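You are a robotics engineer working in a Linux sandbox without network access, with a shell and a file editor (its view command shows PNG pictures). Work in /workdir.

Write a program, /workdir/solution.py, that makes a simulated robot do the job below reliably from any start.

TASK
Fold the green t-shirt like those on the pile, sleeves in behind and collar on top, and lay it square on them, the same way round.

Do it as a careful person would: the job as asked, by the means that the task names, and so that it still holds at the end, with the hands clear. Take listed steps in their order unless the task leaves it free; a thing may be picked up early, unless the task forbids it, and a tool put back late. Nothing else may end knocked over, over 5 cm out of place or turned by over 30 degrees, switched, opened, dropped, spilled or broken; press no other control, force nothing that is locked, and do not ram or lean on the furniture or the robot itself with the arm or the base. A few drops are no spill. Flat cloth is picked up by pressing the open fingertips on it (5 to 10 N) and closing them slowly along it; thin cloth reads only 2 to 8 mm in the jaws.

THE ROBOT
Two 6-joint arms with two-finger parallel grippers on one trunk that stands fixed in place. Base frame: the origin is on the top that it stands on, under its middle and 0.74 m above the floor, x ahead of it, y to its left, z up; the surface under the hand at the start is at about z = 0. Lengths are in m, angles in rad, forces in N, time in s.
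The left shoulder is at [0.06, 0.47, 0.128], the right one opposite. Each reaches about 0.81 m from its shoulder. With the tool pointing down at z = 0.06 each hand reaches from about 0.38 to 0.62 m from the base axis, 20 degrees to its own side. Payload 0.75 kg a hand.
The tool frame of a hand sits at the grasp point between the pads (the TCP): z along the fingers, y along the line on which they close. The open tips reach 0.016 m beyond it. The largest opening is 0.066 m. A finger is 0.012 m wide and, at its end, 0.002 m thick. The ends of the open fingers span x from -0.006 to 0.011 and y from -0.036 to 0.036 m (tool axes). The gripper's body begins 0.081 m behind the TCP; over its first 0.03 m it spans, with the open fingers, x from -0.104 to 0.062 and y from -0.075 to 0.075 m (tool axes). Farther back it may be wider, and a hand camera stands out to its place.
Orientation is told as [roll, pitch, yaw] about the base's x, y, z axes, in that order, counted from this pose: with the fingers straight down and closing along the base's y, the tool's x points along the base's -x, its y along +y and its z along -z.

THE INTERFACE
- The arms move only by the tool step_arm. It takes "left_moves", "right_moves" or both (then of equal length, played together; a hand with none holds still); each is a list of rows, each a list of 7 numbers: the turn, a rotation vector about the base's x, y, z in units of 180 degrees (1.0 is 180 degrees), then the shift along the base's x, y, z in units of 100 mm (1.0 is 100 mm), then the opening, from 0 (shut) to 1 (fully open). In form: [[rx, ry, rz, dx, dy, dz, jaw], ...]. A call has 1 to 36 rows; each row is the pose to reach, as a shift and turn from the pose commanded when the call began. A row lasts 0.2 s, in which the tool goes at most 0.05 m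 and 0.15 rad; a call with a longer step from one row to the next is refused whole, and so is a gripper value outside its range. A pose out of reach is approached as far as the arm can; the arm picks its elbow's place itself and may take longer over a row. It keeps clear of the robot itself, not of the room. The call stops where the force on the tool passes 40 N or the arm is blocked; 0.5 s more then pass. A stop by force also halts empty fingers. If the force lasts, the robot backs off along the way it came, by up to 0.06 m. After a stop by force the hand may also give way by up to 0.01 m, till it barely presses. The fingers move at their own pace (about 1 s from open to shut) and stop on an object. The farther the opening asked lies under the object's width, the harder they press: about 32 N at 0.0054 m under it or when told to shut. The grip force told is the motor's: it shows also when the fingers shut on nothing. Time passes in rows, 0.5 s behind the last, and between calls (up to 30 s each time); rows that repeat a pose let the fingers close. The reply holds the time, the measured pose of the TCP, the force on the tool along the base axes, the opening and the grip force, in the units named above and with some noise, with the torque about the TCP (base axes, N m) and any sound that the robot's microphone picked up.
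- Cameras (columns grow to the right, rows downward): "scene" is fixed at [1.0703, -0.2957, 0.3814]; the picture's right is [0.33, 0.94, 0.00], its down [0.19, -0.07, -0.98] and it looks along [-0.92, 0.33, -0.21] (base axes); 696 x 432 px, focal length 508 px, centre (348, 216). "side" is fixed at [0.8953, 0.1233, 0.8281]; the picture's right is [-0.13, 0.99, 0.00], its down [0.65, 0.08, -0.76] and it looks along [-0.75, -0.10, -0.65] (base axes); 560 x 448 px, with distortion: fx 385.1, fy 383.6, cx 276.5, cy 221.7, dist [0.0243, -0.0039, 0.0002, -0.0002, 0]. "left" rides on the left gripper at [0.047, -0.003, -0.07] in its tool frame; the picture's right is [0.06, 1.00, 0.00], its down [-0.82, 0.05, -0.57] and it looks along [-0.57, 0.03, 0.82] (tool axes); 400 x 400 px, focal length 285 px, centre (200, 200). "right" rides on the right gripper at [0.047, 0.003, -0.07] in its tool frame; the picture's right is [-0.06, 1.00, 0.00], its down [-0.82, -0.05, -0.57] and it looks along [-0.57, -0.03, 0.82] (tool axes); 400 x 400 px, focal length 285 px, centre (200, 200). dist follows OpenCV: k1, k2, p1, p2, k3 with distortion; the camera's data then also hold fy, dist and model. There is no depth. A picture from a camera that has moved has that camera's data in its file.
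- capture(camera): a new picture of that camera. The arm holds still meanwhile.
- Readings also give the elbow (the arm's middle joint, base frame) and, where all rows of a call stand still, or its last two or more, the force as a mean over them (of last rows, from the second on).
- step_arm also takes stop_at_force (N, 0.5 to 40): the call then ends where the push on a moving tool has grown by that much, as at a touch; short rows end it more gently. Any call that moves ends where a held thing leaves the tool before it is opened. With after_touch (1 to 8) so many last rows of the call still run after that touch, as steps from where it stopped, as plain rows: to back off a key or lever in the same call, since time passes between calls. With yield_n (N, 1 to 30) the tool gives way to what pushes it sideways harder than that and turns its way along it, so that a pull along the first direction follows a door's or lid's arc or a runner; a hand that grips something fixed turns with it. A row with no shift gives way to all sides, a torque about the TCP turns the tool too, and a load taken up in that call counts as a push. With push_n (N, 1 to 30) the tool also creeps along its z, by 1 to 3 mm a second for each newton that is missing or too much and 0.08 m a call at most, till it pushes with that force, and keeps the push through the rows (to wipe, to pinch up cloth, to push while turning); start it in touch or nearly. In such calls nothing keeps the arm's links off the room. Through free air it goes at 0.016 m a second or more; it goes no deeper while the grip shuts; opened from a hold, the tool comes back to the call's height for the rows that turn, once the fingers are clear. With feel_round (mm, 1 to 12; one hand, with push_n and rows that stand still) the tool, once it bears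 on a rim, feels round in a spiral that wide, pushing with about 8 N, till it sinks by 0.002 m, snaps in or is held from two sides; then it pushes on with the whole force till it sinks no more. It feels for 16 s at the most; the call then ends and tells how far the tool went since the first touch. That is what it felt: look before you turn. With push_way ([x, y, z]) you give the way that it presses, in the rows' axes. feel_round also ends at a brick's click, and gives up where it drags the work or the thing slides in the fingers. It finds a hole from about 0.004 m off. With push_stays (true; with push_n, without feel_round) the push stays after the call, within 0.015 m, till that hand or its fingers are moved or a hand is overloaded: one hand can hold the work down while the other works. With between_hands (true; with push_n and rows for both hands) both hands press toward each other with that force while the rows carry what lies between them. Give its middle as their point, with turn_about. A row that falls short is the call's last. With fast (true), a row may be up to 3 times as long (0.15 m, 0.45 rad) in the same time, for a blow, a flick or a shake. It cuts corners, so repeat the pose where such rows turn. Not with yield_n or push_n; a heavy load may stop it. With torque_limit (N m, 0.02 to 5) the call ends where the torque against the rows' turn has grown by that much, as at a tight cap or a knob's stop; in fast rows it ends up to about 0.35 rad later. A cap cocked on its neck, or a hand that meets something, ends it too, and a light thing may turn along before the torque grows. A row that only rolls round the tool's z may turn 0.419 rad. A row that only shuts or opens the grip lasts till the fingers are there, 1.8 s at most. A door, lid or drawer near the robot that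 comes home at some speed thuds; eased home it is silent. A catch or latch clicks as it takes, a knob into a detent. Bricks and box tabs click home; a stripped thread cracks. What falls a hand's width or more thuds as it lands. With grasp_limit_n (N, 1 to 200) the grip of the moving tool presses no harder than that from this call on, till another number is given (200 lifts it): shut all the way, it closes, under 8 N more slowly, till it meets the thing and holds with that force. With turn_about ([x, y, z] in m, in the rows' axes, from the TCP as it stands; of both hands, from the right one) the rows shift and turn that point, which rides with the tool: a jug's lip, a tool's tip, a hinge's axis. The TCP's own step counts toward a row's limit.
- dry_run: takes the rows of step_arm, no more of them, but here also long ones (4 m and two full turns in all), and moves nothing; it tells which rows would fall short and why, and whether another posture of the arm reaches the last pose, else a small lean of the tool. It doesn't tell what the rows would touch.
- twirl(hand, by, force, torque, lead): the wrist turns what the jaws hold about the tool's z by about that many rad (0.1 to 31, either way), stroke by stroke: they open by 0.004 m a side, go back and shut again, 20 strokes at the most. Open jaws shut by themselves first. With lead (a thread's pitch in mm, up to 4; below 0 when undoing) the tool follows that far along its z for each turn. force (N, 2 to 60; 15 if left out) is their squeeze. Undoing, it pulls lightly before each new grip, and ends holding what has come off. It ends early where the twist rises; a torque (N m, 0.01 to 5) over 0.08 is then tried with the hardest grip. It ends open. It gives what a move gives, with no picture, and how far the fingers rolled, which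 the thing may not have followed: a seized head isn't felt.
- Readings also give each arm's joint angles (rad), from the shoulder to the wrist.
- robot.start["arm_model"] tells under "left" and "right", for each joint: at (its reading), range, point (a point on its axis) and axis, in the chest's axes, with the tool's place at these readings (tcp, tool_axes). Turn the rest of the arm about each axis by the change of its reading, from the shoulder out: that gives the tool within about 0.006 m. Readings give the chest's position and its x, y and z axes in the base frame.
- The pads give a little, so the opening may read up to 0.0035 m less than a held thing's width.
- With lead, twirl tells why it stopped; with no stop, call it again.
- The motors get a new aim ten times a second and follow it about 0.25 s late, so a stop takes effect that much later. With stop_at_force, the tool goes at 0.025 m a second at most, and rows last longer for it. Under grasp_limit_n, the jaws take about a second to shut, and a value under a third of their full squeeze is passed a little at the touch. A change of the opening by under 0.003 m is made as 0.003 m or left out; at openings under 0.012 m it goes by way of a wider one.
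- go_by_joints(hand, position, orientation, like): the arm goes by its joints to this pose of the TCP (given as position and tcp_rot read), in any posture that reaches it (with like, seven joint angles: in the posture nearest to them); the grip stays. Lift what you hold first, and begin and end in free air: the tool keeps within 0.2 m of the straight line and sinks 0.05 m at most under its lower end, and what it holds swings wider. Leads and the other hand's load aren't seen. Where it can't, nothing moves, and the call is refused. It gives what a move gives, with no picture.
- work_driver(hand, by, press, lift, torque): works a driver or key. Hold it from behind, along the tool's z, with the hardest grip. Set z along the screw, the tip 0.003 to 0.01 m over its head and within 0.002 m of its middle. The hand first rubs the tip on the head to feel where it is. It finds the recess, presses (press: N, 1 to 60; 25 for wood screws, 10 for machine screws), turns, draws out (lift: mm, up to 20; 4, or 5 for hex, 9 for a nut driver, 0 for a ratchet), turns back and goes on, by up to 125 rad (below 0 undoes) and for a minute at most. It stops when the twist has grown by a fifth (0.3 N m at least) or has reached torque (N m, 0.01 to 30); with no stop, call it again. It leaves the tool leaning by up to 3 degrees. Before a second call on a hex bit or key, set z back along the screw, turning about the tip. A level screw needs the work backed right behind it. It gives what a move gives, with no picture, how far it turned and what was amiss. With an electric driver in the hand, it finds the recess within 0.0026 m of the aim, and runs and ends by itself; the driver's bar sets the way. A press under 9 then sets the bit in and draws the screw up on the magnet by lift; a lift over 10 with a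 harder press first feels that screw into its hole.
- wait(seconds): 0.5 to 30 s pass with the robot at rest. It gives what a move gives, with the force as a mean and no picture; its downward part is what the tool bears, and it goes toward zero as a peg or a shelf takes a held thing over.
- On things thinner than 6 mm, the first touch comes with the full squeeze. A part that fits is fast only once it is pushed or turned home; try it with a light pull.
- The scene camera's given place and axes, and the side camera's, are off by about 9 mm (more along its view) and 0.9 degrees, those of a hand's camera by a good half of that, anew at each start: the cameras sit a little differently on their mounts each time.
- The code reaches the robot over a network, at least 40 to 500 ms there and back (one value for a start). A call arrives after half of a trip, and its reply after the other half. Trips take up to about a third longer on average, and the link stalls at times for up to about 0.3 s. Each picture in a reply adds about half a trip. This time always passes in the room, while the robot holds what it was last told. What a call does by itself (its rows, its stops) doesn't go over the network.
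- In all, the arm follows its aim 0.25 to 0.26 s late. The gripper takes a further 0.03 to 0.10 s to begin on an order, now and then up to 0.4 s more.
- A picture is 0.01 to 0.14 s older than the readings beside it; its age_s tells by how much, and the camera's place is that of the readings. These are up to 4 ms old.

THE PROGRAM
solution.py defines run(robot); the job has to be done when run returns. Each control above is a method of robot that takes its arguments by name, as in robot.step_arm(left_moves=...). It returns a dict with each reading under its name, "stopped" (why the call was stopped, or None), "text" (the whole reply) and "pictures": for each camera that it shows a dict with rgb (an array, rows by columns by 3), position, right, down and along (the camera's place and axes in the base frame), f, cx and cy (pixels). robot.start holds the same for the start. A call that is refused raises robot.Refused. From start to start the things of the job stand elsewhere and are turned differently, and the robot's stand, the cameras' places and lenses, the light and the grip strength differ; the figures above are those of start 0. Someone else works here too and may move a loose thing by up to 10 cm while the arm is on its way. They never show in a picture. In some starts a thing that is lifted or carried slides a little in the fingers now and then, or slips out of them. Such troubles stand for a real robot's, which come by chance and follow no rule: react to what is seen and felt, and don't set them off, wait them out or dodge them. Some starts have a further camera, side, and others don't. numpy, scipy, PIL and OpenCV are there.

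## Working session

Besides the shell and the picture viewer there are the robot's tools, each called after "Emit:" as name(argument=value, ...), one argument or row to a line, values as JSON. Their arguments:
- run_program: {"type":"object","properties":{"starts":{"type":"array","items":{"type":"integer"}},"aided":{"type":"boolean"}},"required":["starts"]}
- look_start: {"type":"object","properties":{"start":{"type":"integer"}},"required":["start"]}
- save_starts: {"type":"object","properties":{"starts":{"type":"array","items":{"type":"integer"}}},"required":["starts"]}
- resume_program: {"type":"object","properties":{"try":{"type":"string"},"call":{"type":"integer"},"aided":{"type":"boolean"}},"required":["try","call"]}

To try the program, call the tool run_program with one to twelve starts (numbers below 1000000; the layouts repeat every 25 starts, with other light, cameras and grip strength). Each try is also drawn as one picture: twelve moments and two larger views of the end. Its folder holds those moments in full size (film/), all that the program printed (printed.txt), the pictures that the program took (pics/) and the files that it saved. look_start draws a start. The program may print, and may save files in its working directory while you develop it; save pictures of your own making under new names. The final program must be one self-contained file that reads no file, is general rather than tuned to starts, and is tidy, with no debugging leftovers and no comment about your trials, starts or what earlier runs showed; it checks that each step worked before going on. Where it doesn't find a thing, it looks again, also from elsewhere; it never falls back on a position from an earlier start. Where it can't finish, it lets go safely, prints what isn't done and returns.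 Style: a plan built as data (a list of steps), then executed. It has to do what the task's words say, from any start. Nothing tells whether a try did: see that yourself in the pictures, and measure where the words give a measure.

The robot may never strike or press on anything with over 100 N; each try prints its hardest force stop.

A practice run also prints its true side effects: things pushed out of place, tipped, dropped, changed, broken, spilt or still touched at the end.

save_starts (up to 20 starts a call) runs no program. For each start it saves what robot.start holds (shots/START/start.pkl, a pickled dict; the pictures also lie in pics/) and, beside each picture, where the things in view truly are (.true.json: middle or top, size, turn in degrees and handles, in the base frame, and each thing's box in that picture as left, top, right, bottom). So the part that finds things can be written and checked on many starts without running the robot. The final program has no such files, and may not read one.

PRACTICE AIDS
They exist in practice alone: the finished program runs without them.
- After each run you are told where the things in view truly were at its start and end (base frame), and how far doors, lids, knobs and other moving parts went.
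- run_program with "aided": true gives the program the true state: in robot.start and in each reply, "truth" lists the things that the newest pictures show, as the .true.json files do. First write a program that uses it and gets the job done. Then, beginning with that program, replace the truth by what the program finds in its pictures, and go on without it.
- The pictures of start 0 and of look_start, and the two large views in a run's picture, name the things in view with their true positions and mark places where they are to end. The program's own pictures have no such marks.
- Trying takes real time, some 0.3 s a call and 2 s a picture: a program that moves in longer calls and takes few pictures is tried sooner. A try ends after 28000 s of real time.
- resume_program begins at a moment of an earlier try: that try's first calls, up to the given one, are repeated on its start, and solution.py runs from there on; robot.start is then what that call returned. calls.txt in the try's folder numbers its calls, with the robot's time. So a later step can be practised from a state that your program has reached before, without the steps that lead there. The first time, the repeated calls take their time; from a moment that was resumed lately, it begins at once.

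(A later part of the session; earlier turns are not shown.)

Emit:
run_program(
  starts=[0,25,50,4,2,27,57,6,31,13,38,65],
  aided=true,
)

```text
start 0: the program crashed; ended at 102 s after 62 calls; force stops 0; side effects: shirt pile was pushed out of place; picture: runs/016_start0/film.png
truly, at the start (base frame, m): green t-shirt middle [0.274, -0.116, 0.029], its own corners (two of the hem, then the upper outer ends) [[0.322, -0.105, 0.001], [0.274, -0.103, 0.001], [0.22, -0.038, 0.002], [0.294, -0.217, 0.005]], the middle of its top edge [0.223, -0.139, 0.002], 22% lying open; folded t-shirt middle [0.307, 0.483, 0.031], turned 91.0 degrees; folded t-shirt middle [0.309, 0.48, 0.01], turned 89.0 degrees
truly, at the end (base frame, m): green t-shirt middle [0.274, -0.116, 0.029], its own corners (two of the hem, then the upper outer ends) [[0.322, -0.105, 0.001], [0.274, -0.103, 0.001], [0.22, -0.038, 0.002], [0.294, -0.217, 0.005]], the middle of its top edge [0.223, -0.139, 0.002], 22% lying open; folded t-shirt middle [0.502, 0.06, 0.031], turned 89.0 degrees; folded t-shirt middle [0.491, 0.066, 0.01], turned 90.0 degrees
Traceback (most recent call last):
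  File "solution.py", line 790, in run
    (hand,poses,way),q=first_push(p,g,slack,obs); pf=push_for(p,q)
                       ~~~~~~~~~~^^^^^^^^^^^^^^^
  File "solution.py", line 718, in first_push
    raise Trouble("found no way to slide the pile")
<run_path>.Trouble: found no way to slide the pile

start 25: the program crashed; ended at 105 s after 64 calls; force stops 0; side effects: shirt pile was pushed out of place; picture: runs/016_start25/film.png
truly, at the start (base frame, m): green t-shirt middle [0.274, -0.116, 0.029], its own corners (two of the hem, then the upper outer ends) [[0.322, -0.105, 0.001], [0.274, -0.103, 0.001], [0.22, -0.038, 0.002], [0.294, -0.217, 0.005]], the middle of its top edge [0.223, -0.139, 0.002], 22% lying open; folded t-shirt middle [0.307, 0.483, 0.031], turned 91.0 degrees; folded t-shirt middle [0.309, 0.48, 0.01], turned 89.0 degrees
truly, at the end (base frame, m): green t-shirt middle [0.274, -0.116, 0.029], its own corners (two of the hem, then the upper outer ends) [[0.322, -0.105, 0.001], [0.274, -0.103, 0.001], [0.22, -0.038, 0.002], [0.294, -0.217, 0.005]], the middle of its top edge [0.223, -0.139, 0.002], 22% lying open; folded t-shirt middle [0.491, 0.079, 0.031], turned 91.0 degrees; folded t-shirt middle [0.479, 0.085, 0.01], turned 91.0 degrees
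Traceback (most recent call last):
  File "solution.py", line 790, in run
    (hand,poses,way),q=first_push(p,g,slack,obs); pf=push_for(p,q)
                       ~~~~~~~~~~^^^^^^^^^^^^^^^
  File "solution.py", line 718, in first_push
    raise Trouble("found no way to slide the pile")
<run_path>.Trouble: found no way to slide the pile

start 50: the program crashed; ended at 148 s after 82 calls; force stops 3, the hardest at 40 N; side effects: shirt pile was pushed out of place; picture: runs/016_start50/film.png
truly, at the start (base frame, m): green t-shirt middle [0.274, -0.116, 0.029], its own corners (two of the hem, then the upper outer ends) [[0.322, -0.105, 0.001], [0.274, -0.103, 0.001], [0.22, -0.038, 0.002], [0.294, -0.217, 0.005]], the middle of its top edge [0.223, -0.139, 0.002], 22% lying open; folded t-shirt middle [0.307, 0.483, 0.031], turned 91.0 degrees; folded t-shirt middle [0.309, 0.48, 0.01], turned 89.0 degrees
truly, at the end (base frame, m): green t-shirt middle [0.274, -0.116, 0.029], its own corners (two of the hem, then the upper outer ends) [[0.322, -0.105, 0.001], [0.274, -0.103, 0.001], [0.22, -0.038, 0.002], [0.294, -0.217, 0.005]], the middle of its top edge [0.223, -0.139, 0.002], 22% lying open; folded t-shirt middle [0.5, 0.061, 0.031], turned 89.0 degrees; folded t-shirt middle [0.493, 0.074, 0.01], turned 87.0 degrees
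Traceback (most recent call last):
  File "solution.py", line 790, in run
    (hand,poses,way),q=first_push(p,g,slack,obs); pf=push_for(p,q)
                       ~~~~~~~~~~^^^^^^^^^^^^^^^
  File "solution.py", line 718, in first_push
    raise Trouble("found no way to slide the pile")
<run_path>.Trouble: found no way to slide the pile

start 4: the program ran to its end; ended at 236 s after 119 calls; force stops 8, the hardest at 40 N; side effects: shirt pile was pushed out of place; picture: runs/016_start4/film.png
truly, at the start (base frame, m): green t-shirt middle [0.434, -0.159, 0.029], its own corners (two of the hem, then the upper outer ends) [[0.481, -0.144, 0.001], [0.433, -0.147, 0.001], [0.374, -0.087, 0.002], [0.464, -0.258, 0.005]], the middle of its top edge [0.385, -0.187, 0.002], 22% lying open
truly, at the end (base frame, m): green t-shirt middle [0.436, -0.16, 0.026], its own corners (two of the hem, then the upper outer ends) [[0.481, -0.146, 0.001], [0.433, -0.147, 0.001], [0.374, -0.087, 0.002], [0.463, -0.259, 0.004]], the middle of its top edge [0.386, -0.187, 0.002], 22% lying open; folded t-shirt middle [0.496, 0.193, 0.031], turned 72.0 degrees; folded t-shirt middle [0.491, 0.206, 0.01], turned 72.0 degrees

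start 2: the program crashed; ended at 104 s after 64 calls; force stops 0; side effects: none; picture: runs/016_start2/film.png
truly, at the start (base frame, m): green t-shirt middle [0.357, 0.249, 0.029], its own corners (two of the hem, then the upper outer ends) [[0.307, 0.249, 0.001], [0.354, 0.237, 0.001], [0.391, 0.161, 0.002], [0.36, 0.352, 0.005]], the middle of its top edge [0.412, 0.26, 0.002], 21% lying open; folded t-shirt middle [0.293, -0.383, 0.031], turned -89.0 degrees; folded t-shirt middle [0.291, -0.38, 0.01], turned -91.0 degrees
truly, at the end (base frame, m): green t-shirt middle [0.357, 0.249, 0.029], its own corners (two of the hem, then the upper outer ends) [[0.307, 0.249, 0.001], [0.354, 0.237, 0.001], [0.391, 0.161, 0.002], [0.36, 0.352, 0.005]], the middle of its top edge [0.412, 0.26, 0.002], 21% lying open; folded t-shirt middle [0.276, -0.378, 0.031], turned -91.0 degrees; folded t-shirt middle [0.278, -0.381, 0.01], turned -92.0 degrees
Traceback (most recent call last):
  File "solution.py", line 790, in run
    (hand,poses,way),q=first_push(p,g,slack,obs); pf=push_for(p,q)
                       ~~~~~~~~~~^^^^^^^^^^^^^^^
  File "solution.py", line 718, in first_push
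    raise Trouble("found no way to slide the pile")
<run_path>.Trouble: found no way to slide the pile

start 27: the program ran to its end; ended at 297 s after 138 calls; force stops 1, the hardest at 40 N; side effects: shirt pile was pushed out of place; picture: runs/016_start27/film.png
truly, at the start (base frame, m): green t-shirt middle [0.357, 0.249, 0.029], its own corners (two of the hem, then the upper outer ends) [[0.307, 0.249, 0.001], [0.354, 0.237, 0.001], [0.391, 0.161, 0.002], [0.36, 0.352, 0.005]], the middle of its top edge [0.412, 0.26, 0.002], 21% lying open; folded t-shirt middle [0.293, -0.383, 0.031], turned -89.0 degrees; folded t-shirt middle [0.291, -0.38, 0.01], turned -91.0 degrees
truly, at the end (base frame, m): green t-shirt middle [0.357, 0.249, 0.029], its own corners (two of the hem, then the upper outer ends) [[0.307, 0.249, 0.001], [0.354, 0.237, 0.001], [0.391, 0.161, 0.002], [0.36, 0.352, 0.005]], the middle of its top edge [0.412, 0.26, 0.002], 21% lying open

start 57: the program ran to its end; ended at 238 s after 122 calls; force stops 0; side effects: none; picture: runs/016_start57/film.png
truly, at the start (base frame, m): green t-shirt middle [0.401, 0.183, 0.029], its own corners (two of the hem, then the upper outer ends) [[0.352, 0.193, 0.001], [0.395, 0.171, 0.001], [0.416, 0.089, 0.002], [0.426, 0.283, 0.005]], the middle of its top edge [0.457, 0.182, 0.002], 22% lying open; folded t-shirt middle [0.343, -0.433, 0.031], turned -89.0 degrees; folded t-shirt middle [0.341, -0.43, 0.01], turned -91.0 degrees
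truly, at the end (base frame, m): green t-shirt middle [0.401, 0.183, 0.029], its own corners (two of the hem, then the upper outer ends) [[0.352, 0.193, 0.001], [0.395, 0.171, 0.001], [0.416, 0.089, 0.002], [0.426, 0.283, 0.005]], the middle of its top edge [0.457, 0.182, 0.002], 22% lying open; folded t-shirt middle [0.324, -0.392, 0.031], turned -87.0 degrees; folded t-shirt middle [0.337, -0.388, 0.01], turned -87.0 degrees

start 6: the program ran to its end; ended at 206 s after 116 calls; force stops 4, the hardest at 40 N; side effects: shirt pile was pushed out of place; picture: runs/016_start6/film.png
truly, at the start (base frame, m): green t-shirt middle [0.179, -0.01, 0.029], its own corners (two of the hem, then the upper outer ends) [[0.219, -0.04, 0.001], [0.188, -0.002, 0.001], [0.202, 0.081, 0.002], [0.116, -0.092, 0.005]], the middle of its top edge [0.127, 0.013, 0.002], 22% lying open
truly, at the end (base frame, m): green t-shirt middle [0.179, -0.01, 0.029], its own corners (two of the hem, then the upper outer ends) [[0.219, -0.04, 0.001], [0.188, -0.002, 0.001], [0.202, 0.081, 0.002], [0.116, -0.092, 0.005]], the middle of its top edge [0.127, 0.013, 0.002], 22% lying open

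start 31: the program ran to its end; ended at 176 s after 98 calls; force stops 4, the hardest at 40 N; side effects: shirt pile was pushed out of place; picture: runs/016_start31/film.png
truly, at the start (base frame, m): green t-shirt middle [0.179, -0.01, 0.029], its own corners (two of the hem, then the upper outer ends) [[0.219, -0.04, 0.001], [0.188, -0.002, 0.001], [0.202, 0.081, 0.002], [0.116, -0.092, 0.005]], the middle of its top edge [0.127, 0.013, 0.002], 22% lying open; folded t-shirt middle [0.559, 0.407, 0.031], turned 46.0 degrees; folded t-shirt middle [0.557, 0.404, 0.01], turned 44.0 degrees
truly, at the end (base frame, m): green t-shirt middle [0.179, -0.01, 0.029], its own corners (two of the hem, then the upper outer ends) [[0.219, -0.04, 0.001], [0.188, -0.002, 0.001], [0.202, 0.081, 0.002], [0.116, -0.092, 0.005]], the middle of its top edge [0.127, 0.013, 0.002], 22% lying open; folded t-shirt middle [0.494, 0.143, 0.031], turned 74.0 degrees

start 13: the program ran to its end; ended at 257 s after 122 calls; force stops 0; side effects: none; picture: runs/016_start13/film.png
truly, at the start (base frame, m): green t-shirt middle [0.167, 0.055, 0.029], its own corners (two of the hem, then the upper outer ends) [[0.134, 0.018, 0.001], [0.174, 0.044, 0.001], [0.256, 0.022, 0.002], [0.092, 0.126, 0.005]], the middle of its top edge [0.195, 0.103, 0.002], 22% lying open
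truly, at the end (base frame, m): green t-shirt middle [0.167, 0.055, 0.029], its own corners (two of the hem, then the upper outer ends) [[0.134, 0.018, 0.001], [0.174, 0.044, 0.001], [0.256, 0.022, 0.002], [0.092, 0.126, 0.005]], the middle of its top edge [0.195, 0.103, 0.002], 22% lying open; folded t-shirt middle [0.532, -0.418, 0.031], turned -46.0 degrees; folded t-shirt middle [0.533, -0.42, 0.01], turned -47.0 degrees

start 38: the program ran to its end; ended at 246 s after 116 calls; force stops 0; side effects: none; picture: runs/016_start38/film.png
truly, at the start (base frame, m): green t-shirt middle [0.167, 0.055, 0.029], its own corners (two of the hem, then the upper outer ends) [[0.134, 0.018, 0.001], [0.174, 0.044, 0.001], [0.256, 0.022, 0.002], [0.092, 0.126, 0.005]], the middle of its top edge [0.195, 0.103, 0.002], 22% lying open; folded t-shirt middle [0.549, -0.417, 0.031], turned -44.0 degrees; folded t-shirt middle [0.545, -0.416, 0.01], turned -46.0 degrees
truly, at the end (base frame, m): green t-shirt middle [0.167, 0.055, 0.029], its own corners (two of the hem, then the upper outer ends) [[0.134, 0.018, 0.001], [0.174, 0.044, 0.001], [0.256, 0.022, 0.002], [0.092, 0.126, 0.005]], the middle of its top edge [0.195, 0.103, 0.002], 22% lying open; folded t-shirt middle [0.537, -0.417, 0.031], turned -46.0 degrees; folded t-shirt middle [0.537, -0.418, 0.01], turned -46.0 degrees

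start 65: the program ran to its end; ended at 246 s after 134 calls; force stops 3, the hardest at 40 N; side effects: none; picture: runs/016_start65/film.png
truly, at the start (base frame, m): green t-shirt middle [0.184, 0.008, 0.029], its own corners (two of the hem, then the upper outer ends) [[0.151, -0.03, 0.001], [0.191, -0.002, 0.001], [0.273, -0.023, 0.002], [0.107, 0.078, 0.005]], the middle of its top edge [0.212, 0.057, 0.002], 22% lying open
truly, at the end (base frame, m): green t-shirt middle [0.184, 0.008, 0.029], its own corners (two of the hem, then the upper outer ends) [[0.151, -0.03, 0.001], [0.191, -0.002, 0.001], [0.273, -0.023, 0.002], [0.107, 0.078, 0.005]], the middle of its top edge [0.212, 0.057, 0.002], 22% lying open; folded t-shirt middle [0.537, -0.409, 0.031], turned -44.0 degrees; folded t-shirt middle [0.542, -0.408, 0.01], turned -46.0 degrees
```

```bash
cd /workdir; for r in runs/016_*; do echo == $r; grep "variant\|PUSH\|SLABS\|ARRIVED\|ENDED" $r/log.txt | cut -c1-200; done
```

```text
== runs/016_start0
variant 0 home [0.308 0.484 3.155]
PUSH left face 1.57 [ 0.04  -0.095] lean 0.15 [0.308 0.484 3.155] -> [0.494 0.062 3.161] miss [-0.038  0.011  0.063]
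   SLABS [([0.455, 0.071, 0.031], [94.0]), ([0.448, 0.073, 0.01], [94.0])]
PUSH left face 3.14 [ 0.115 -0.01 ] lean 0.15 [ 0.456  0.073 -3.059] -> [ 0.492  0.084 -3.182] miss [ 0.004 -0.011 -0.037]
   SLABS [([0.496, 0.072, 0.031], [84.0]), ([0.487, 0.082, 0.01], [86.0])]
PUSH left face 1.57 [ 0.056 -0.095] lean 0.15 [0.497 0.073 3.064] -> [0.498 0.056 3.121] miss [0.005 0.006 0.021]
   SLABS [([0.502, 0.06, 0.031], [89.0]), ([0.491, 0.066, 0.01], [90.0])]
ARRIVED 3
== runs/016_start13
variant 0 home [ 0.542 -0.423  0.782]
PUSH right face 1.57 [-0.013 -0.095] lean -0.05 [ 0.542 -0.423  0.782] -> [ 0.346 -0.135  0.293] miss [0.007 0.007 0.021]
   SLABS [([0.356, -0.124, 0.031], [-71.0]), ([0.352, -0.129, 0.01], [-71.0])]
PUSH right face 3.14 [ 0.115 -0.005] lean -0.05 [ 0.353 -0.128  0.314] -> [ 0.226 -0.178  0.011] miss [-0.012  0.013 -0.018]
   SLABS [([0.216, -0.163, 0.031], [-91.0]), ([0.223, -0.17, 0.01], [-89.0])]
PUSH right face 0.0 [-0.115  0.011] lean 0.15 [ 0.214 -0.165 -0.007] -> [ 0.271 -0.174  0.032] miss [-0.009  0.009  0.004]
   SLABS [([0.265, -0.163, 0.031], [-87.0]), ([0.261, -0.17, 0.01], [-87.0])]
PUSH right face 3.14 [0.115 0.011] lean 0.15 [ 0.262 -0.165  0.036] -> [ 0.226 -0.175 -0.016] miss [-0.002  0.01  -0.029]
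   SLABS [([0.228, -0.164, 0.031], [-93.0]), ([0.23, -0.173, 0.01], [-92.0])]
PUSH right face 0.0 [-0.115  0.009] lean 0.15 [ 0.224 -0.165 -0.046] -> [ 0.264 -0.178  0.046] miss [-0.006  0.007  0.026]
   SLABS [([0.262, -0.169, 0.031], [-86.0]), ([0.258, -0.177, 0.01], [-88.0])]
PUSH right face 3.14 [ 0.115 -0.004] lean 0.15 [ 0.258 -0.171  0.072] -> [ 0.226 -0.178  0.011] miss [-0.003  0.005  0.005]
   SLABS [([0.227, -0.172, 0.031], [-90.0]), ([0.228, -0.182, 0.01], [-90.0])]
ARRIVED 5
PUSH right face 0.0 [-0.115  0.   ] lean 0.15 [ 0.223 -0.173  0.016] -> [ 0.358 -0.177  0.135] miss [-0.011  0.003  0.02 ]
   SLABS [([0.35, -0.17, 0.031], [-80.0]), ([0.346, -0.179, 0.01], [-81.0])]
PUSH right face 4.71 [-0.045  0.095] lean 0.15 [ 0.347 -0.173  0.155] -> [ 0.539 -0.422  0.786] miss [-0.01  -0.003  0.01 ]
   SLABS [([0.533, -0.418, 0.031], [-45.0]), ([0.532, -0.421, 0.01], [-47.0])]
ARRIVED 2
PUSH right face 1.57 [-0.016 -0.095] lean 0.05 [ 0.529 -0.425  0.796] -> [ 0.34  -0.135  0.299] miss [0.001 0.002 0.052]
   SLABS [([0.344, -0.129, 0.031], [-71.0]), ([0.338, -0.132, 0.01], [-71.0])]
PUSH right face 3.14 [ 0.115 -0.011] lean -0.05 [ 0.341 -0.133  0.351] -> [ 0.226 -0.182  0.012] miss [-0.013  0.008  0.007]
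   SLABS [([0.217, -0.172, 0.031], [-89.0]), ([0.223, -0.175, 0.01], [-88.0])]
PUSH right face 0.0 [-0.115  0.027] lean 0.15 [ 0.213 -0.174  0.019] -> [ 0.223 -0.176  0.021] miss [-0.008  0.002  0.029]
   SLABS [([0.219, -0.172, 0.031], [-88.0]), ([0.223, -0.175, 0.01], [-88.0])]
ARRIVED 3
PUSH right face 0.0 [-0.115  0.004] lean 0.15 [ 0.215 -0.174  0.05 ] -> [ 0.354 -0.178  0.162] miss [-0.013  0.004  0.022]
   SLABS [([0.346, -0.169, 0.031], [-80.0]), ([0.341, -0.172, 0.01], [-81.0])]
PUSH right face 4.71 [-0.044  0.095] lean 0.15 [ 0.341 -0.174  0.184] -> [ 0.539 -0.422  0.786] miss [-0.012 -0.003 -0.013]
   SLABS [([0.532, -0.418, 0.031], [-46.0]), ([0.533, -0.42, 0.01], [-47.0])]
ARRIVED 2
== runs/016_start2
variant 0 home [ 0.286 -0.382  0.027]
PUSH right face 1.57 [ 0.012 -0.095] lean 0.15 [ 0.286 -0.382  0.027] -> [0.226 0.002 0.011] miss [ 0.    -0.005 -0.014]
   SLABS [([0.233, -0.006, 0.031], [-88.0]), ([0.237, -0.011, 0.01], [-88.0])]
ARRIVED 1
PUSH left face 4.71 [-0.019  0.095] lean 0.15 [ 0.226 -0.003 -0.003] -> [ 0.243 -0.09   0.005] miss [-0.012  0.005 -0.059]
   SLABS [([0.238, -0.084, 0.031], [-94.0]), ([0.239, -0.081, 0.01], [-92.0])]
PUSH right face 4.71 [-0.022  0.095] lean 0.15 [ 0.231 -0.085 -0.053] -> [ 0.283 -0.38   0.032] miss [-0.015  0.003 -0.057]
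   SLABS [([0.276, -0.378, 0.031], [-91.0]), ([0.278, -0.381, 0.01], [-92.0])]
== runs/016_start25
variant 1 home [ 0.308  0.487 -3.086]
PUSH left face 1.57 [ 0.039 -0.095] lean 0.15 [ 0.308  0.487 -3.086] -> [ 0.5    0.081 -3.115] miss [-0.028  0.004  0.054]
   SLABS [([0.466, 0.08, 0.031], [92.0]), ([0.457, 0.083, 0.01], [93.0])]
PUSH right face 4.71 [0.035 0.095] lean 0.3 [ 0.472  0.086 -3.062] -> [ 0.482  0.125 -3.068] miss [ 0.003 -0.015 -0.093]
   SLABS [([0.479, 0.117, 0.031], [90.0]), ([0.469, 0.116, 0.01], [91.0])]
PUSH left face 1.57 [ 0.049 -0.095] lean 0.15 [0.485 0.11  3.122] -> [0.498 0.079 3.146] miss [-0.002  0.006  0.028]
   SLABS [([0.491, 0.079, 0.031], [91.0]), ([0.479, 0.085, 0.01], [91.0])]
ARRIVED 3
== runs/016_start27
variant 1 home [ 0.287 -0.382 -0.002]
PUSH right face 1.57 [ 0.015 -0.095] lean 0.15 [ 0.287 -0.382 -0.002] -> [0.226 0.002 0.011] miss [ 0.018 -0.007  0.027]
   SLABS [([0.251, -0.007, 0.031], [-88.0]), ([0.254, -0.012, 0.01], [-88.0])]
PUSH right face 3.14 [ 0.115 -0.009] lean -0.05 [ 0.243 -0.005  0.037] -> [ 0.226 -0.005  0.026] miss [-0.011  0.002 -0.007]
   SLABS [([0.222, -0.006, 0.031], [-90.0]), ([0.233, -0.013, 0.01], [-89.0])]
ARRIVED 2
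PUSH left face 4.71 [-0.02   0.095] lean 0.15 [ 0.215 -0.003  0.019] -> [ 0.237 -0.091  0.003] miss [-0.007  0.008 -0.055]
   SLABS [([0.237, -0.083, 0.031], [-93.0]), ([0.245, -0.081, 0.01], [-92.0])]
PUSH right face 4.71 [-0.022  0.095] lean 0.15 [ 0.23  -0.083 -0.052] -> [ 0.284 -0.38   0.003] miss [-0.021  0.013 -0.082]
   SLABS [([0.27, -0.369, 0.033], [-95.0]), ([0.265, -0.323, 0.01], [-97.0])]
      ENDED right hand out of reach, approached as far as the arm can row 1 (row 1: the arm would meet the robot's body; short by 0.006 m and 0.0 rad)
      ENDED right hand out of reach, approached as far as the arm can row 1 (row 1: the arm would meet the robot's body; short by 0.012 m and 0.0 rad)
      ENDED right hand out of reach, approached as far as the arm can row 1 (row 1: the arm would meet the robot's body; short by 0.033 m and 0.017 rad)
PUSH right face 0.0 [-0.115  0.037] lean 0.15 [ 0.263 -0.367 -0.079] -> [ 0.346 -0.402 -0.072] miss [-0.083  0.035  0.003]
   SLABS [([0.27, -0.369, 0.034], [-95.0]), ([0.265, -0.323, 0.01], [-97.0])]
      ENDED right hand out of reach, approached as far as the arm can row 1 (row 1: the arm would meet the robot's body; short by 0.011 m and 0.0 rad)
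      ENDED right hand out of reach, approached as far as the arm can row 1 (row 1: the arm would meet the robot's body; short by 0.01 m and 0.0 rad)
      ENDED right hand out of reach, approached as far as the arm can row 1 (row 1: the arm would meet the robot's body; short by 0.035 m and 0.017 rad)
PUSH right face 0.0 [-0.115  0.039] lean 0.15 [ 0.263 -0.367 -0.069] -> [ 0.346 -0.402 -0.065] miss [-0.082  0.036 -0.015]
   SLABS [([0.27, -0.369, 0.034], [-95.0]), ([0.266, -0.323, 0.01], [-97.0])]
      ENDED right hand out of reach, approached as far as the arm can row 15 (row 15: the arm would meet the robot's body; short by 0.01 m and 0.0 rad)
      ENDED right hand out of reach, approached as far as the arm can row 1 (row 1: the arm would meet the robot's body; short by 0.014 m and 0.0 rad)
      ENDED right hand out of reach, approached as far as the arm can row 1 (row 1: the arm would meet the robot's body; short by 0.019 m and 0.0 rad)
      ENDED right hand out of reach, approached as far as the arm can row 1 (row 1: the arm would meet the robot's body; short by 0.025 m and 0.0 rad)
PUSH right face 0.0 [-0.115  0.025] lean 0.15 [ 0.264 -0.366 -0.08 ] -> [ 0.335 -0.392 -0.03 ] miss [-0.071  0.025 -0.031]
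   SLABS [([0.271, -0.368, 0.034], [-95.0]), ([0.266, -0.322, 0.01], [-97.0])]
      ENDED right hand out of reach, approached as far as the arm can row 15 (row 15: the arm would meet the robot's body; short by 0.009 m and 0.0 rad)
      ENDED right hand out of reach, approached as far as the arm can row 1 (row 1: the arm would meet the robot's body; short by 0.011 m and 0.0 rad)
      ENDED right hand out of reach, approached as far as the arm can row 1 (row 1: the arm would meet the robot's body; short by 0.017 m and 0.0 rad)
      ENDED right hand out of reach, approached as far as the arm can row 1 (row 1: the arm would meet the robot's body; short by 0.026 m and 0.0 rad)
PUSH right face 0.0 [-0.115  0.033] lean 0.15 [ 0.265 -0.366 -0.061] -> [ 0.332 -0.395 -0.005] miss [-0.067  0.029 -0.078]
   SLABS [([0.271, -0.368, 0.034], [-95.0]), ([0.267, -0.322, 0.01], [-97.0])]
ARRIVED 5
PUSH right face 1.57 [-0.006 -0.095] lean 0.15 [ 0.264 -0.366 -0.083] -> [ 0.295 -0.207  0.044] miss [-0.019 -0.004  0.113]
   SLABS [([0.281, -0.212, 0.031], [-83.0]), ([0.273, -0.219, 0.01], [-87.0])]
PUSH right face 1.57 [ 0.005 -0.095] lean 0.15 [ 0.276 -0.211  0.158] -> [0.226 0.002 0.011] miss [ 0.015 -0.005  0.079]
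   SLABS [([0.246, -0.006, 0.031], [-87.0]), ([0.238, -0.012, 0.01], [-88.0])]
PUSH left face 3.14 [ 0.115 -0.01 ] lean -0.05 [ 0.24  -0.003  0.09 ] -> [ 0.223 -0.008  0.042] miss [ 0.003 -0.005  0.018]
   SLABS [([0.231, -0.014, 0.031], [-87.0]), ([0.234, -0.014, 0.01], [-89.0])]
PUSH right face 1.57 [-0.047 -0.095] lean 0.15 [ 0.226 -0.013  0.06 ] -> [0.226 0.002 0.011] miss [ 0.    -0.005  0.041]
   SLABS [([0.233, -0.005, 0.031], [-89.0]), ([0.234, -0.011, 0.01], [-89.0])]
ARRIVED 4
      ENDED stopped in row 8 (left hand): the force on the tool passed its limit at 40 N (the readings are from after the stop); the commanded pose is now the measured one None
PUSH left face 4.71 [-0.013  0.095] lean 0.6 [ 0.226 -0.003  0.052] -> [ 0.282 -0.292  0.071] miss None
   SLABS [([0.236, -0.035, 0.031], [-88.0]), ([0.238, -0.04, 0.01], [-89.0])]
PUSH right face 4.71 [0.006 0.095] lean 0.15 [ 0.282 -0.292  0.071] -> [ 0.288 -0.38   0.017] miss None
   SLABS []
ARRIVED 2
== runs/016_start31
variant 1 home [0.553 0.406 2.41 ]
PUSH left face 1.57 [ 0.047 -0.095] lean 0.15 [0.553 0.406 2.41 ] -> [0.498 0.001 3.144] miss [0.011 0.003 0.025]
   SLABS [([0.513, 0.005, 0.031], [90.0]), ([0.511, 0.007, 0.01], [86.0])]
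ARRIVED 1
      ENDED stopped in row 8 (right hand): the force on the tool passed its limit at 40 N (the readings are from after the stop); the commanded pose is now the measured one None
PUSH right face 4.71 [-0.016  0.095] lean 0.6 [0.508 0.004 3.17 ] -> [0.467 0.162 3.014] miss None
   SLABS [([0.512, 0.041, 0.031], [86.0]), ([0.51, 0.045, 0.01], [83.0])]
      ENDED stopped in row 21 (left hand): the force on the tool passed its limit at 40 N (the readings are from after the stop); the commanded pose is now the measured one None
PUSH left face 4.71 [0.023 0.095] lean -0.05 [0.467 0.162 3.014] -> [0.554 0.403 2.431] miss None
   SLABS [([0.517, 0.207, 0.031], [63.0]), ([0.514, 0.215, 0.01], [59.0])]
ARRIVED 2
PUSH left face 1.57 [ 0.044 -0.095] lean 0.15 [0.554 0.403 2.431] -> [0.498 0.001 3.144] miss [0.019 0.001 0.121]
   SLABS [([0.521, 0.003, 0.031], [96.0]), ([0.522, 0.008, 0.01], [92.0])]
PUSH right face 4.71 [-0.011  0.095] lean 0.3 [ 0.517  0.003 -3.018] -> [ 0.505  0.042 -3.038] miss [ 0.007 -0.017  0.003]
   SLABS [([0.513, 0.031, 0.031], [93.0]), ([0.513, 0.031, 0.01], [90.0])]
PUSH left face 1.57 [-0.058 -0.095] lean 0.3 [0.512 0.026 3.248] -> [ 0.506 -0.006  3.166] miss [0.001 0.008 0.003]
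   SLABS [([0.511, 0.003, 0.031], [89.0]), ([0.512, 0.008, 0.01], [86.0])]
ARRIVED 3
      ENDED stopped in row 9 (right hand): the force on the tool passed its limit at 40 N (the readings are from after the stop); the commanded pose is now the measured one None
PUSH right face 4.71 [-0.016  0.095] lean 0.45 [0.507 0.002 3.169] -> [0.466 0.161 3.013] miss None
   SLABS [([0.507, 0.059, 0.031], [84.0]), ([0.509, 0.063, 0.01], [83.0])]
      ENDED stopped in row 13 (left hand): the force on the tool passed its limit at 40 N (the readings are from after the stop); the commanded pose is now the measured one None
PUSH left face 4.71 [0.023 0.095] lean -0.05 [0.466 0.161 3.013] -> [0.554 0.403 2.431] miss None
   SLABS [([0.494, 0.143, 0.031], [74.0])]
ARRIVED 2
== runs/016_start38
variant 1 home [ 0.542 -0.423  0.783]
PUSH right face 1.57 [-0.013 -0.095] lean -0.05 [ 0.542 -0.423  0.783] -> [ 0.345 -0.135  0.293] miss [0.008 0.008 0.007]
   SLABS [([0.357, -0.124, 0.031], [-73.0]), ([0.352, -0.13, 0.01], [-72.0])]
PUSH right face 3.14 [ 0.115 -0.003] lean -0.05 [ 0.354 -0.127  0.3  ] -> [ 0.226 -0.178  0.011] miss [-0.014  0.012 -0.032]
   SLABS [([0.215, -0.166, 0.031], [-90.0]), ([0.221, -0.172, 0.01], [-89.0])]
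PUSH right face 0.0 [-0.115  0.013] lean 0.15 [ 0.212 -0.167 -0.021] -> [ 0.229 -0.172  0.007] miss [-0.008  0.003  0.014]
   SLABS [([0.224, -0.167, 0.031], [-89.0]), ([0.223, -0.172, 0.01], [-89.0])]
ARRIVED 3
PUSH right face 0.0 [-0.115  0.001] lean 0.15 [ 0.221 -0.169  0.022] -> [ 0.357 -0.173  0.14 ] miss [-0.009 -0.004 -0.006]
   SLABS [([0.35, -0.173, 0.031], [-83.0]), ([0.346, -0.176, 0.01], [-82.0])]
PUSH right face 4.71 [-0.048  0.095] lean 0.15 [ 0.347 -0.177  0.134] -> [ 0.539 -0.421  0.787] miss [-0.016 -0.01  -0.044]
   SLABS [([0.527, -0.424, 0.031], [-48.0]), ([0.529, -0.426, 0.01], [-48.0])]
PUSH right face 0.0 [-0.115 -0.01 ] lean 0.15 [ 0.523 -0.432  0.744] -> [ 0.539 -0.421  0.787] miss [-0.006 -0.005 -0.052]
   SLABS [([0.538, -0.418, 0.031], [-47.0]), ([0.539, -0.42, 0.01], [-47.0])]
ARRIVED 3
PUSH right face 1.57 [-0.01  -0.095] lean 0.05 [ 0.534 -0.426  0.736] -> [ 0.342 -0.135  0.275] miss [0.012 0.005 0.015]
   SLABS [([0.357, -0.126, 0.031], [-73.0]), ([0.353, -0.129, 0.01], [-73.0])]
PUSH right face 3.14 [ 0.115 -0.004] lean -0.05 [ 0.354 -0.13   0.29 ] -> [ 0.226 -0.178  0.011] miss [-0.011  0.011 -0.029]
   SLABS [([0.218, -0.166, 0.031], [-90.0]), ([0.224, -0.171, 0.01], [-89.0])]
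PUSH right face 0.0 [-0.115  0.012] lean 0.15 [ 0.214 -0.167 -0.018] -> [ 0.229 -0.172  0.007] miss [-0.008  0.004 -0.002]
   SLABS [([0.225, -0.167, 0.031], [-89.0]), ([0.226, -0.171, 0.01], [-89.0])]
ARRIVED 3
PUSH right face 0.0 [-0.115 -0.001] lean 0.15 [ 0.221 -0.168  0.005] -> [ 0.357 -0.172  0.126] miss [-0.009 -0.006 -0.014]
   SLABS [([0.351, -0.175, 0.031], [-84.0]), ([0.347, -0.178, 0.01], [-83.0])]
PUSH right face 4.71 [-0.05   0.095] lean 0.15 [ 0.348 -0.179  0.113] -> [ 0.539 -0.421  0.787] miss [-0.017 -0.01  -0.038]
   SLABS [([0.526, -0.423, 0.031], [-47.0]), ([0.527, -0.425, 0.01], [-47.0])]
PUSH right face 0.0 [-0.115  0.003] lean 0.15 [ 0.522 -0.431  0.75 ] -> [ 0.539 -0.421  0.787] miss [-0.006 -0.004 -0.018]
   SLABS [([0.537, -0.417, 0.031], [-46.0]), ([0.537, -0.418, 0.01], [-46.0])]
ARRIVED 3
== runs/016_start4
variant 0 home [0.417 0.476 3.14 ]
PUSH left face 1.57 [ 0.019 -0.095] lean 0.15 [0.417 0.476 3.14 ] -> [0.498 0.071 3.144] miss [-0.014  0.011  0.052]
   SLABS [([0.479, 0.089, 0.031], [94.0]), ([0.476, 0.091, 0.01], [94.0])]
PUSH left face 1.57 [ 0.023 -0.095] lean 0.15 [ 0.484  0.083 -3.086] -> [ 0.492  0.064 -3.104] miss [0.    0.004 0.049]
   SLABS [([0.487, 0.074, 0.031], [94.0]), ([0.484, 0.076, 0.01], [95.0])]
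PUSH left face 3.14 [ 0.115 -0.009] lean 0.15 [ 0.492  0.069 -3.055] -> [ 0.508  0.074 -3.101] miss [-0.003 -0.005 -0.037]
   SLABS [([0.501, 0.075, 0.031], [94.0]), ([0.49, 0.076, 0.01], [94.0])]
ARRIVED 3
      ENDED stopped in row 7 (right hand): the force on the tool passed its limit at 40 N (the readings are from after the stop); the commanded pose is now the measured one None
      ENDED right hand out of reach, approached as far as the arm can row 9 (row 9: the arm is stretched; short by 0.004 m and 0.035 rad)
PUSH right face 4.71 [-0.035  0.095] lean 0.75 [ 0.505  0.069 -3.138] -> [ 0.456  0.193 -3.177] miss None
   SLABS [([0.5, 0.08, 0.031], [93.0]), ([0.489, 0.081, 0.01], [94.0])]
      ENDED stopped in row 6 (left hand): the force on the tool passed its limit at 40 N (the readings are from after the stop); the commanded pose is now the measured one None
PUSH left face 4.71 [-0.017  0.095] lean -0.05 [ 0.456  0.193 -3.177] -> [ 0.414  0.474 -3.136] miss None
   SLABS []
ARRIVED 2
PUSH left face 1.57 [ 0.019 -0.095] lean 0.15 [ 0.414  0.474 -3.136] -> [ 0.498  0.071 -3.135] miss [-0.001  0.005  0.063]
   SLABS [([0.491, 0.083, 0.031], [94.0]), ([0.479, 0.087, 0.01], [93.0])]
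ARRIVED 1
      ENDED stopped in row 6 (right hand): the force on the tool passed its limit at 40 N (the readings are from after the stop); the commanded pose is now the measured one None
      ENDED right hand out of reach, approached as far as the arm can row 12 (row 12: the arm is stretched; short by 0.021 m and 0.209 rad)
PUSH right face 4.71 [-0.022  0.095] lean 0.75 [ 0.497  0.077 -3.073] -> [ 0.452  0.198 -3.168] miss [ 0.043 -0.121  0.119]
   SLABS [([0.491, 0.083, 0.031], [94.0]), ([0.479, 0.087, 0.01], [93.0])]
      ENDED stopped in row 9 (right hand): the force on the tool passed its limit at 40 N (the readings are from after the stop); the commanded pose is now the measured one None
      ENDED right hand out of reach, approached as far as the arm can row 12 (row 12: the arm is stretched; short by 0.016 m and 0.175 rad)
PUSH right face 4.71 [-0.018  0.095] lean 0.75 [ 0.495  0.077 -3.049] -> [ 0.451  0.199 -3.164] miss [ 0.037 -0.092 -0.017]
   SLABS [([0.488, 0.116, 0.031], [88.0]), ([0.479, 0.126, 0.01], [88.0])]
      ENDED stopped in row 4 (right hand): the force on the tool passed its limit at 40 N (the readings are from after the stop); the commanded pose is now the measured one None
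PUSH right face 4.71 [-0.024  0.095] lean 0.75 [0.488 0.107 3.102] -> [0.466 0.198 3.07 ] miss [ 0.017 -0.091 -0.048]
   SLABS [([0.488, 0.116, 0.031], [88.0]), ([0.479, 0.126, 0.01], [88.0])]
      ENDED stopped in row 8 (right hand): the force on the tool passed its limit at 40 N (the readings are from after the stop); the commanded pose is now the measured one None
PUSH right face 4.71 [-0.031  0.095] lean 0.75 [0.483 0.107 3.023] -> [0.463 0.198 3.002] miss [ 0.024 -0.047 -0.131]
   SLABS [([0.49, 0.16, 0.031], [79.0]), ([0.483, 0.176, 0.01], [78.0])]
      ENDED stopped in row 8 (right hand): the force on the tool passed its limit at 40 N (the readings are from after the stop); the commanded pose is now the measured one None
      ENDED right hand out of reach, approached as far as the arm can row 10 (row 10: the arm is stretched; short by 0.006 m and 0.052 rad)
PUSH right face 4.71 [-0.034  0.095] lean 0.75 [0.487 0.151 2.871] -> [0.479 0.226 2.847] miss [ 0.014 -0.038 -0.066]
   SLABS [([0.496, 0.193, 0.031], [72.0]), ([0.491, 0.206, 0.01], [72.0])]
      ENDED stopped in row 3 (right hand): the force on the tool passed its limit at 40 N (the readings are from after the stop); the commanded pose is now the measured one None
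      ENDED right hand out of reach, approached as far as the arm can row 10 (row 10: the arm is stretched; short by 0.007 m and 0.052 rad)
PUSH right face 4.71 [-0.034  0.095] lean 0.75 [0.493 0.188 2.781] -> [0.496 0.22  2.796] miss [ 0.002 -0.034 -0.013]
   SLABS [([0.496, 0.193, 0.031], [72.0]), ([0.491, 0.206, 0.01], [72.0])]
ARRIVED 5
== runs/016_start50
variant 2 home [0.307 0.484 3.17 ]
PUSH left face 1.57 [ 0.04  -0.095] lean 0.3 [0.307 0.484 3.17 ] -> [0.497 0.061 3.157] miss [-0.037  0.007 -0.014]
   SLABS [([0.459, 0.067, 0.031], [88.0]), ([0.456, 0.071, 0.01], [88.0])]
PUSH left face 3.14 [ 0.115 -0.011] lean 0.3 [0.46  0.068 3.143] -> [0.502 0.064 3.146] miss [-0.014  0.002 -0.005]
   SLABS [([0.487, 0.065, 0.031], [88.0]), ([0.481, 0.07, 0.01], [87.0])]
ARRIVED 2
      ENDED stopped in row 8 (right hand): the force on the tool passed its limit at 40 N (the readings are from after the stop); the commanded pose is now the measured one None
PUSH right face 4.71 [-0.039  0.095] lean 0.75 [0.488 0.066 3.14 ] -> [0.434 0.199 3.156] miss None
   SLABS [([0.484, 0.109, 0.031], [90.0]), ([0.478, 0.114, 0.01], [89.0])]
      ENDED stopped in row 5 (left hand): the force on the tool passed its limit at 40 N (the readings are from after the stop); the commanded pose is now the measured one None
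PUSH left face 4.71 [-0.04   0.095] lean -0.05 [0.434 0.199 3.156] -> [0.308 0.486 3.189] miss None
   SLABS []
ARRIVED 2
      ENDED stopped in row 26 (left hand): the force on the tool passed its limit at 40 N (the readings are from after the stop); the commanded pose is now the measured one None
PUSH left face 1.57 [ 0.038 -0.095] lean 0.3 [0.308 0.486 3.189] -> [0.498 0.061 3.148] miss [-0.025  0.065  0.146]
   SLABS [([0.473, 0.125, 0.031], [96.0]), ([0.463, 0.133, 0.01], [94.0])]
PUSH left face 1.57 [-0.002 -0.095] lean 0.3 [ 0.473  0.126 -2.989] -> [ 0.498  0.061 -3.139] miss [ 0.002  0.001 -0.005]
   SLABS [([0.5, 0.061, 0.031], [89.0]), ([0.493, 0.074, 0.01], [87.0])]
ARRIVED 2
== runs/016_start57
variant 2 home [ 0.335 -0.435  0.019]
PUSH right face 1.57 [ 0.025 -0.095] lean 0.3 [ 0.335 -0.435  0.019] -> [ 0.226 -0.048  0.011] miss [ 0.033 -0.006  0.01 ]
   SLABS [([0.265, -0.053, 0.031], [-87.0]), ([0.269, -0.054, 0.01], [-87.0])]
PUSH right face 3.14 [ 0.115 -0.006] lean 0.15 [ 0.259 -0.054  0.02 ] -> [ 0.226 -0.053  0.017] miss [ 0.006  0.006 -0.018]
   SLABS [([0.236, -0.047, 0.031], [-90.0]), ([0.243, -0.05, 0.01], [-90.0])]
ARRIVED 2
PUSH right face 4.71 [-0.024  0.095] lean -0.05 [ 0.232 -0.047 -0.001] -> [ 0.332 -0.433  0.023] miss [-0.014  0.    -0.008]
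   SLABS [([0.327, -0.43, 0.031], [-91.0]), ([0.333, -0.426, 0.01], [-90.0])]
PUSH right face 4.71 [-0.039  0.095] lean 0.3 [ 0.318 -0.433  0.015] -> [ 0.33  -0.471  0.051] miss [-0.01   0.    -0.027]
   SLABS [([0.329, -0.469, 0.031], [-88.0]), ([0.338, -0.463, 0.01], [-88.0])]
PUSH right face 1.57 [-0.033 -0.095] lean 0.3 [ 0.32  -0.471  0.024] -> [ 0.332 -0.437  0.026] miss [-0.005  0.001  0.034]
   SLABS [([0.336, -0.433, 0.031], [-87.0]), ([0.344, -0.429, 0.01], [-87.0])]
ARRIVED 3
PUSH right face 1.57 [ 0.019 -0.095] lean 0.3 [ 0.327 -0.436  0.06 ] -> [ 0.226 -0.048  0.011] miss [ 0.019 -0.006  0.021]
   SLABS [([0.249, -0.054, 0.031], [-89.0]), ([0.262, -0.056, 0.01], [-89.0])]
PUSH right face 3.14 [ 0.115 -0.01 ] lean 0.3 [ 0.244 -0.054  0.032] -> [ 0.222 -0.055  0.015] miss [-0.002  0.002 -0.025]
   SLABS [([0.223, -0.052, 0.031], [-89.0]), ([0.236, -0.054, 0.01], [-89.0])]
ARRIVED 2
PUSH right face 4.71 [-0.028  0.095] lean -0.05 [ 0.22  -0.052 -0.011] -> [ 0.332 -0.433  0.023] miss [-0.019 -0.001 -0.02 ]
   SLABS [([0.322, -0.431, 0.031], [-90.0]), ([0.334, -0.427, 0.01], [-90.0])]
PUSH right face 4.71 [-0.051  0.095] lean 0.3 [ 0.313 -0.434  0.003] -> [ 0.328 -0.471  0.049] miss [-0.014  0.     0.079]
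   SLABS [([0.324, -0.468, 0.031], [-83.0]), ([0.337, -0.458, 0.01], [-82.0])]
PUSH right face 1.57 [-0.059 -0.095] lean 0.3 [ 0.314 -0.471  0.128] -> [ 0.324 -0.43   0.048] miss [-0.007 -0.001 -0.065]
   SLABS [([0.326, -0.429, 0.031], [-91.0]), ([0.336, -0.43, 0.01], [-92.0])]
PUSH right face 4.71 [-0.05   0.095] lean 0.3 [ 0.317 -0.432 -0.017] -> [ 0.33  -0.471  0.046] miss [-0.01   0.004  0.029]
   SLABS [([0.329, -0.464, 0.031], [-85.0]), ([0.342, -0.46, 0.01], [-85.0])]
PUSH right face 1.57 [-0.058 -0.095] lean 0.3 [ 0.32  -0.467  0.075] -> [ 0.332 -0.433  0.029] miss [-0.013 -0.001 -0.083]
   SLABS [([0.327, -0.432, 0.031], [-94.0]), ([0.338, -0.435, 0.01], [-95.0])]
PUSH right face 1.57 [ 0.015 -0.095] lean 0.3 [ 0.319 -0.434 -0.054] -> [ 0.323 -0.394  0.014] miss [-0.006  0.     0.024]
   SLABS [([0.324, -0.392, 0.031], [-87.0]), ([0.337, -0.388, 0.01], [-87.0])]
ARRIVED 5
== runs/016_start6
variant 0 home [0.553 0.411 2.355]
PUSH left face 1.57 [ 0.051 -0.095] lean 0.05 [0.553 0.411 2.355] -> [0.498 0.001 3.144] miss [0.013 0.006 0.15 ]
   SLABS [([0.506, 0.002, 0.031], [96.0]), ([0.509, 0.007, 0.01], [92.0])]
PUSH right face 4.71 [0.002 0.095] lean 0.3 [ 0.511  0.007 -2.989] -> [ 0.502  0.046 -3.018] miss [ 0.002 -0.031 -0.086]
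   SLABS [([0.499, 0.022, 0.031], [95.0]), ([0.503, 0.021, 0.01], [91.0])]
PUSH left face 1.57 [-0.05  -0.095] lean 0.3 [0.504 0.015 3.178] -> [0.501 0.002 3.152] miss [ 0.002  0.009 -0.01 ]
   SLABS [([0.498, 0.008, 0.031], [92.0]), ([0.502, 0.011, 0.01], [90.0])]
ARRIVED 3
      ENDED stopped in row 4 (right hand): the force on the tool passed its limit at 40 N (the readings are from after the stop); the commanded pose is now the measured one None
PUSH right face 4.71 [0.013 0.095] lean 0.75 [ 0.503  0.011 -3.141] -> [ 0.521  0.204 -3.358] miss None
   SLABS [([0.498, 0.008, 0.031], [92.0]), ([0.502, 0.011, 0.01], [90.0])]
      ENDED stopped in row 7 (left hand): the force on the tool passed its limit at 40 N (the readings are from after the stop); the commanded pose is now the measured one None
PUSH left face 4.71 [0.005 0.095] lean -0.05 [ 0.521  0.204 -3.358] -> [ 0.554  0.409 -3.908] miss None
   SLABS []
ARRIVED 2
PUSH left face 1.57 [ 0.049 -0.095] lean 0.05 [ 0.554  0.409 -3.908] -> [ 0.498  0.001 -3.139] miss [-0.006 -0.009  0.164]
   SLABS [([0.488, -0.012, 0.031], [98.0]), ([0.495, 0.002, 0.01], [92.0])]
PUSH left face 1.57 [-0.059 -0.095] lean 0.45 [ 0.492 -0.008 -2.975] -> [ 0.488 -0.052 -3.106] miss [ 0.004  0.011 -0.005]
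   SLABS [([0.487, -0.045, 0.031], [90.0]), ([0.495, -0.032, 0.01], [84.0])]
PUSH right face 4.71 [0.026 0.095] lean 0.15 [ 0.491 -0.041  3.172] -> [ 0.498 -0.001  3.146] miss [ 0.002 -0.016 -0.078]
   SLABS [([0.494, -0.012, 0.031], [85.0]), ([0.495, -0.013, 0.01], [84.0])]
PUSH right face 4.71 [-0.041  0.095] lean 0.15 [ 0.499 -0.017  3.068] -> [ 0.5   -0.001  3.121] miss [ 0.003 -0.007  0.006]
   SLABS [([0.494, -0.003, 0.031], [87.0]), ([0.495, -0.005, 0.01], [85.0])]
ARRIVED 4
      ENDED stopped in row 10 (right hand): the force on the tool passed its limit at 40 N (the readings are from after the stop); the commanded pose is now the measured one None
PUSH right face 4.71 [-0.02   0.095] lean 0.45 [ 0.503 -0.007  3.127] -> [0.463 0.158 2.968] miss None
   SLABS [([0.496, 0.071, 0.031], [81.0]), ([0.496, 0.073, 0.01], [79.0])]
      ENDED stopped in row 8 (left hand): the force on the tool passed its limit at 40 N (the readings are from after the stop); the commanded pose is now the measured one None
PUSH left face 4.71 [0.018 0.095] lean 0.05 [0.463 0.158 2.968] -> [0.554 0.409 2.376] miss None
   SLABS []
ARRIVED 2
== runs/016_start65
variant 2 home [ 0.538 -0.415  0.8  ]
PUSH right face 1.57 [-0.03  -0.095] lean 0.05 [ 0.538 -0.415  0.8  ] -> [ 0.415 -0.206  0.162] miss [0.007 0.007 0.04 ]
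   SLABS [([0.431, -0.202, 0.031], [-80.0]), ([0.425, -0.206, 0.01], [-80.0])]
PUSH right face 4.71 [0.036 0.095] lean 0.15 [ 0.422 -0.199  0.202] -> [ 0.418 -0.263  0.133] miss [0.003 0.012 0.022]
   SLABS [([0.431, -0.254, 0.031], [-84.0]), ([0.425, -0.255, 0.01], [-83.0])]
PUSH right face 1.57 [ 0.026 -0.095] lean 0.3 [ 0.421 -0.251  0.155] -> [ 0.392 -0.185  0.16 ] miss [ 0.002 -0.01   0.059]
   SLABS [([0.404, -0.199, 0.031], [-80.0]), ([0.4, -0.2, 0.01], [-80.0])]
PUSH right face 3.14 [ 0.115 -0.011] lean -0.05 [ 0.393 -0.195  0.219] -> [ 0.226 -0.222  0.012] miss [-0.015 -0.005  0.007]
   SLABS [([0.221, -0.229, 0.031], [-89.0]), ([0.226, -0.228, 0.01], [-89.0])]
PUSH right face 0.0 [-0.115 -0.029] lean 0.3 [ 0.211 -0.227  0.019] -> [ 0.226 -0.222  0.012] miss [-0.012 -0.005  0.032]
   SLABS [([0.225, -0.229, 0.031], [-89.0]), ([0.227, -0.228, 0.01], [-89.0])]
ARRIVED 5
      ENDED stopped in row 17 (right hand): the force on the tool passed its limit at 40 N (the readings are from after the stop); the commanded pose is now the measured one None
PUSH right face 0.0 [-0.115  0.01 ] lean 0.3 [ 0.214 -0.227  0.044] -> [ 0.409 -0.243  0.479] miss [-0.054  0.023  0.   ]
   SLABS [([0.365, -0.222, 0.031], [-64.0]), ([0.366, -0.22, 0.01], [-65.0])]
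PUSH right face 4.71 [-0.026  0.095] lean 0.3 [ 0.356 -0.22   0.479] -> [ 0.535 -0.413  0.805] miss [-0.014 -0.002 -0.02 ]
   SLABS [([0.528, -0.417, 0.031], [-46.0]), ([0.532, -0.417, 0.01], [-47.0])]
PUSH right face 0.0 [-0.115  0.036] lean 0.3 [ 0.521 -0.415  0.786] -> [ 0.535 -0.409  0.795] miss [-0.013 -0.005 -0.001]
   SLABS [([0.531, -0.415, 0.031], [-45.0]), ([0.535, -0.414, 0.01], [-46.0])]
ARRIVED 3
PUSH right face 1.57 [-0.032 -0.095] lean 0.15 [ 0.523 -0.414  0.794] -> [ 0.407 -0.206  0.16 ] miss [0.004 0.001 0.041]
   SLABS [([0.422, -0.208, 0.031], [-80.0]), ([0.421, -0.209, 0.01], [-81.0])]
PUSH right face 3.14 [ 0.115 -0.011] lean -0.05 [ 0.411 -0.205  0.201] -> [ 0.226 -0.228  0.021] miss [-0.012 -0.002 -0.024]
   SLABS [([0.224, -0.233, 0.031], [-89.0]), ([0.23, -0.235, 0.01], [-89.0])]
ARRIVED 2
PUSH right face 0.0 [-0.115 -0.035] lean 0.3 [ 0.214 -0.23  -0.003] -> [ 0.363 -0.205  0.49 ] miss [-0.022  0.007 -0.081]
   SLABS [([0.352, -0.2, 0.031], [-67.0]), ([0.352, -0.199, 0.01], [-69.0])]
      ENDED stopped in row 5 (right hand): the force on the tool passed its limit at 40 N (the readings are from after the stop); the commanded pose is now the measured one None
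PUSH right face 0.0 [-0.115  0.007] lean 0.3 [ 0.342 -0.198  0.409] -> [ 0.398 -0.18   0.439] miss [-0.027 -0.001  0.048]
   SLABS [([0.381, -0.184, 0.031], [-63.0]), ([0.384, -0.184, 0.01], [-65.0])]
      ENDED stopped in row 6 (right hand): the force on the tool passed its limit at 40 N (the readings are from after the stop); the commanded pose is now the measured one None
PUSH right face 0.0 [-0.115  0.013] lean 0.3 [ 0.371 -0.182  0.488] -> [ 0.416 -0.166  0.505] miss [-0.029 -0.005  0.032]
   SLABS [([0.397, -0.172, 0.031], [-61.0]), ([0.402, -0.174, 0.01], [-62.0])]
PUSH right face 4.71 [0.029 0.095] lean 0.3 [ 0.387 -0.171  0.537] -> [ 0.404 -0.252  0.578] miss [0.003 0.023 0.041]
   SLABS [([0.417, -0.23, 0.031], [-57.0]), ([0.425, -0.234, 0.01], [-58.0])]
PUSH right face 4.71 [-0.001  0.095] lean 0.3 [ 0.407 -0.229  0.619] -> [ 0.535 -0.413  0.805] miss [-0.006  0.005  0.012]
   SLABS [([0.537, -0.409, 0.031], [-44.0]), ([0.542, -0.408, 0.01], [-46.0])]
ARRIVED 5
```

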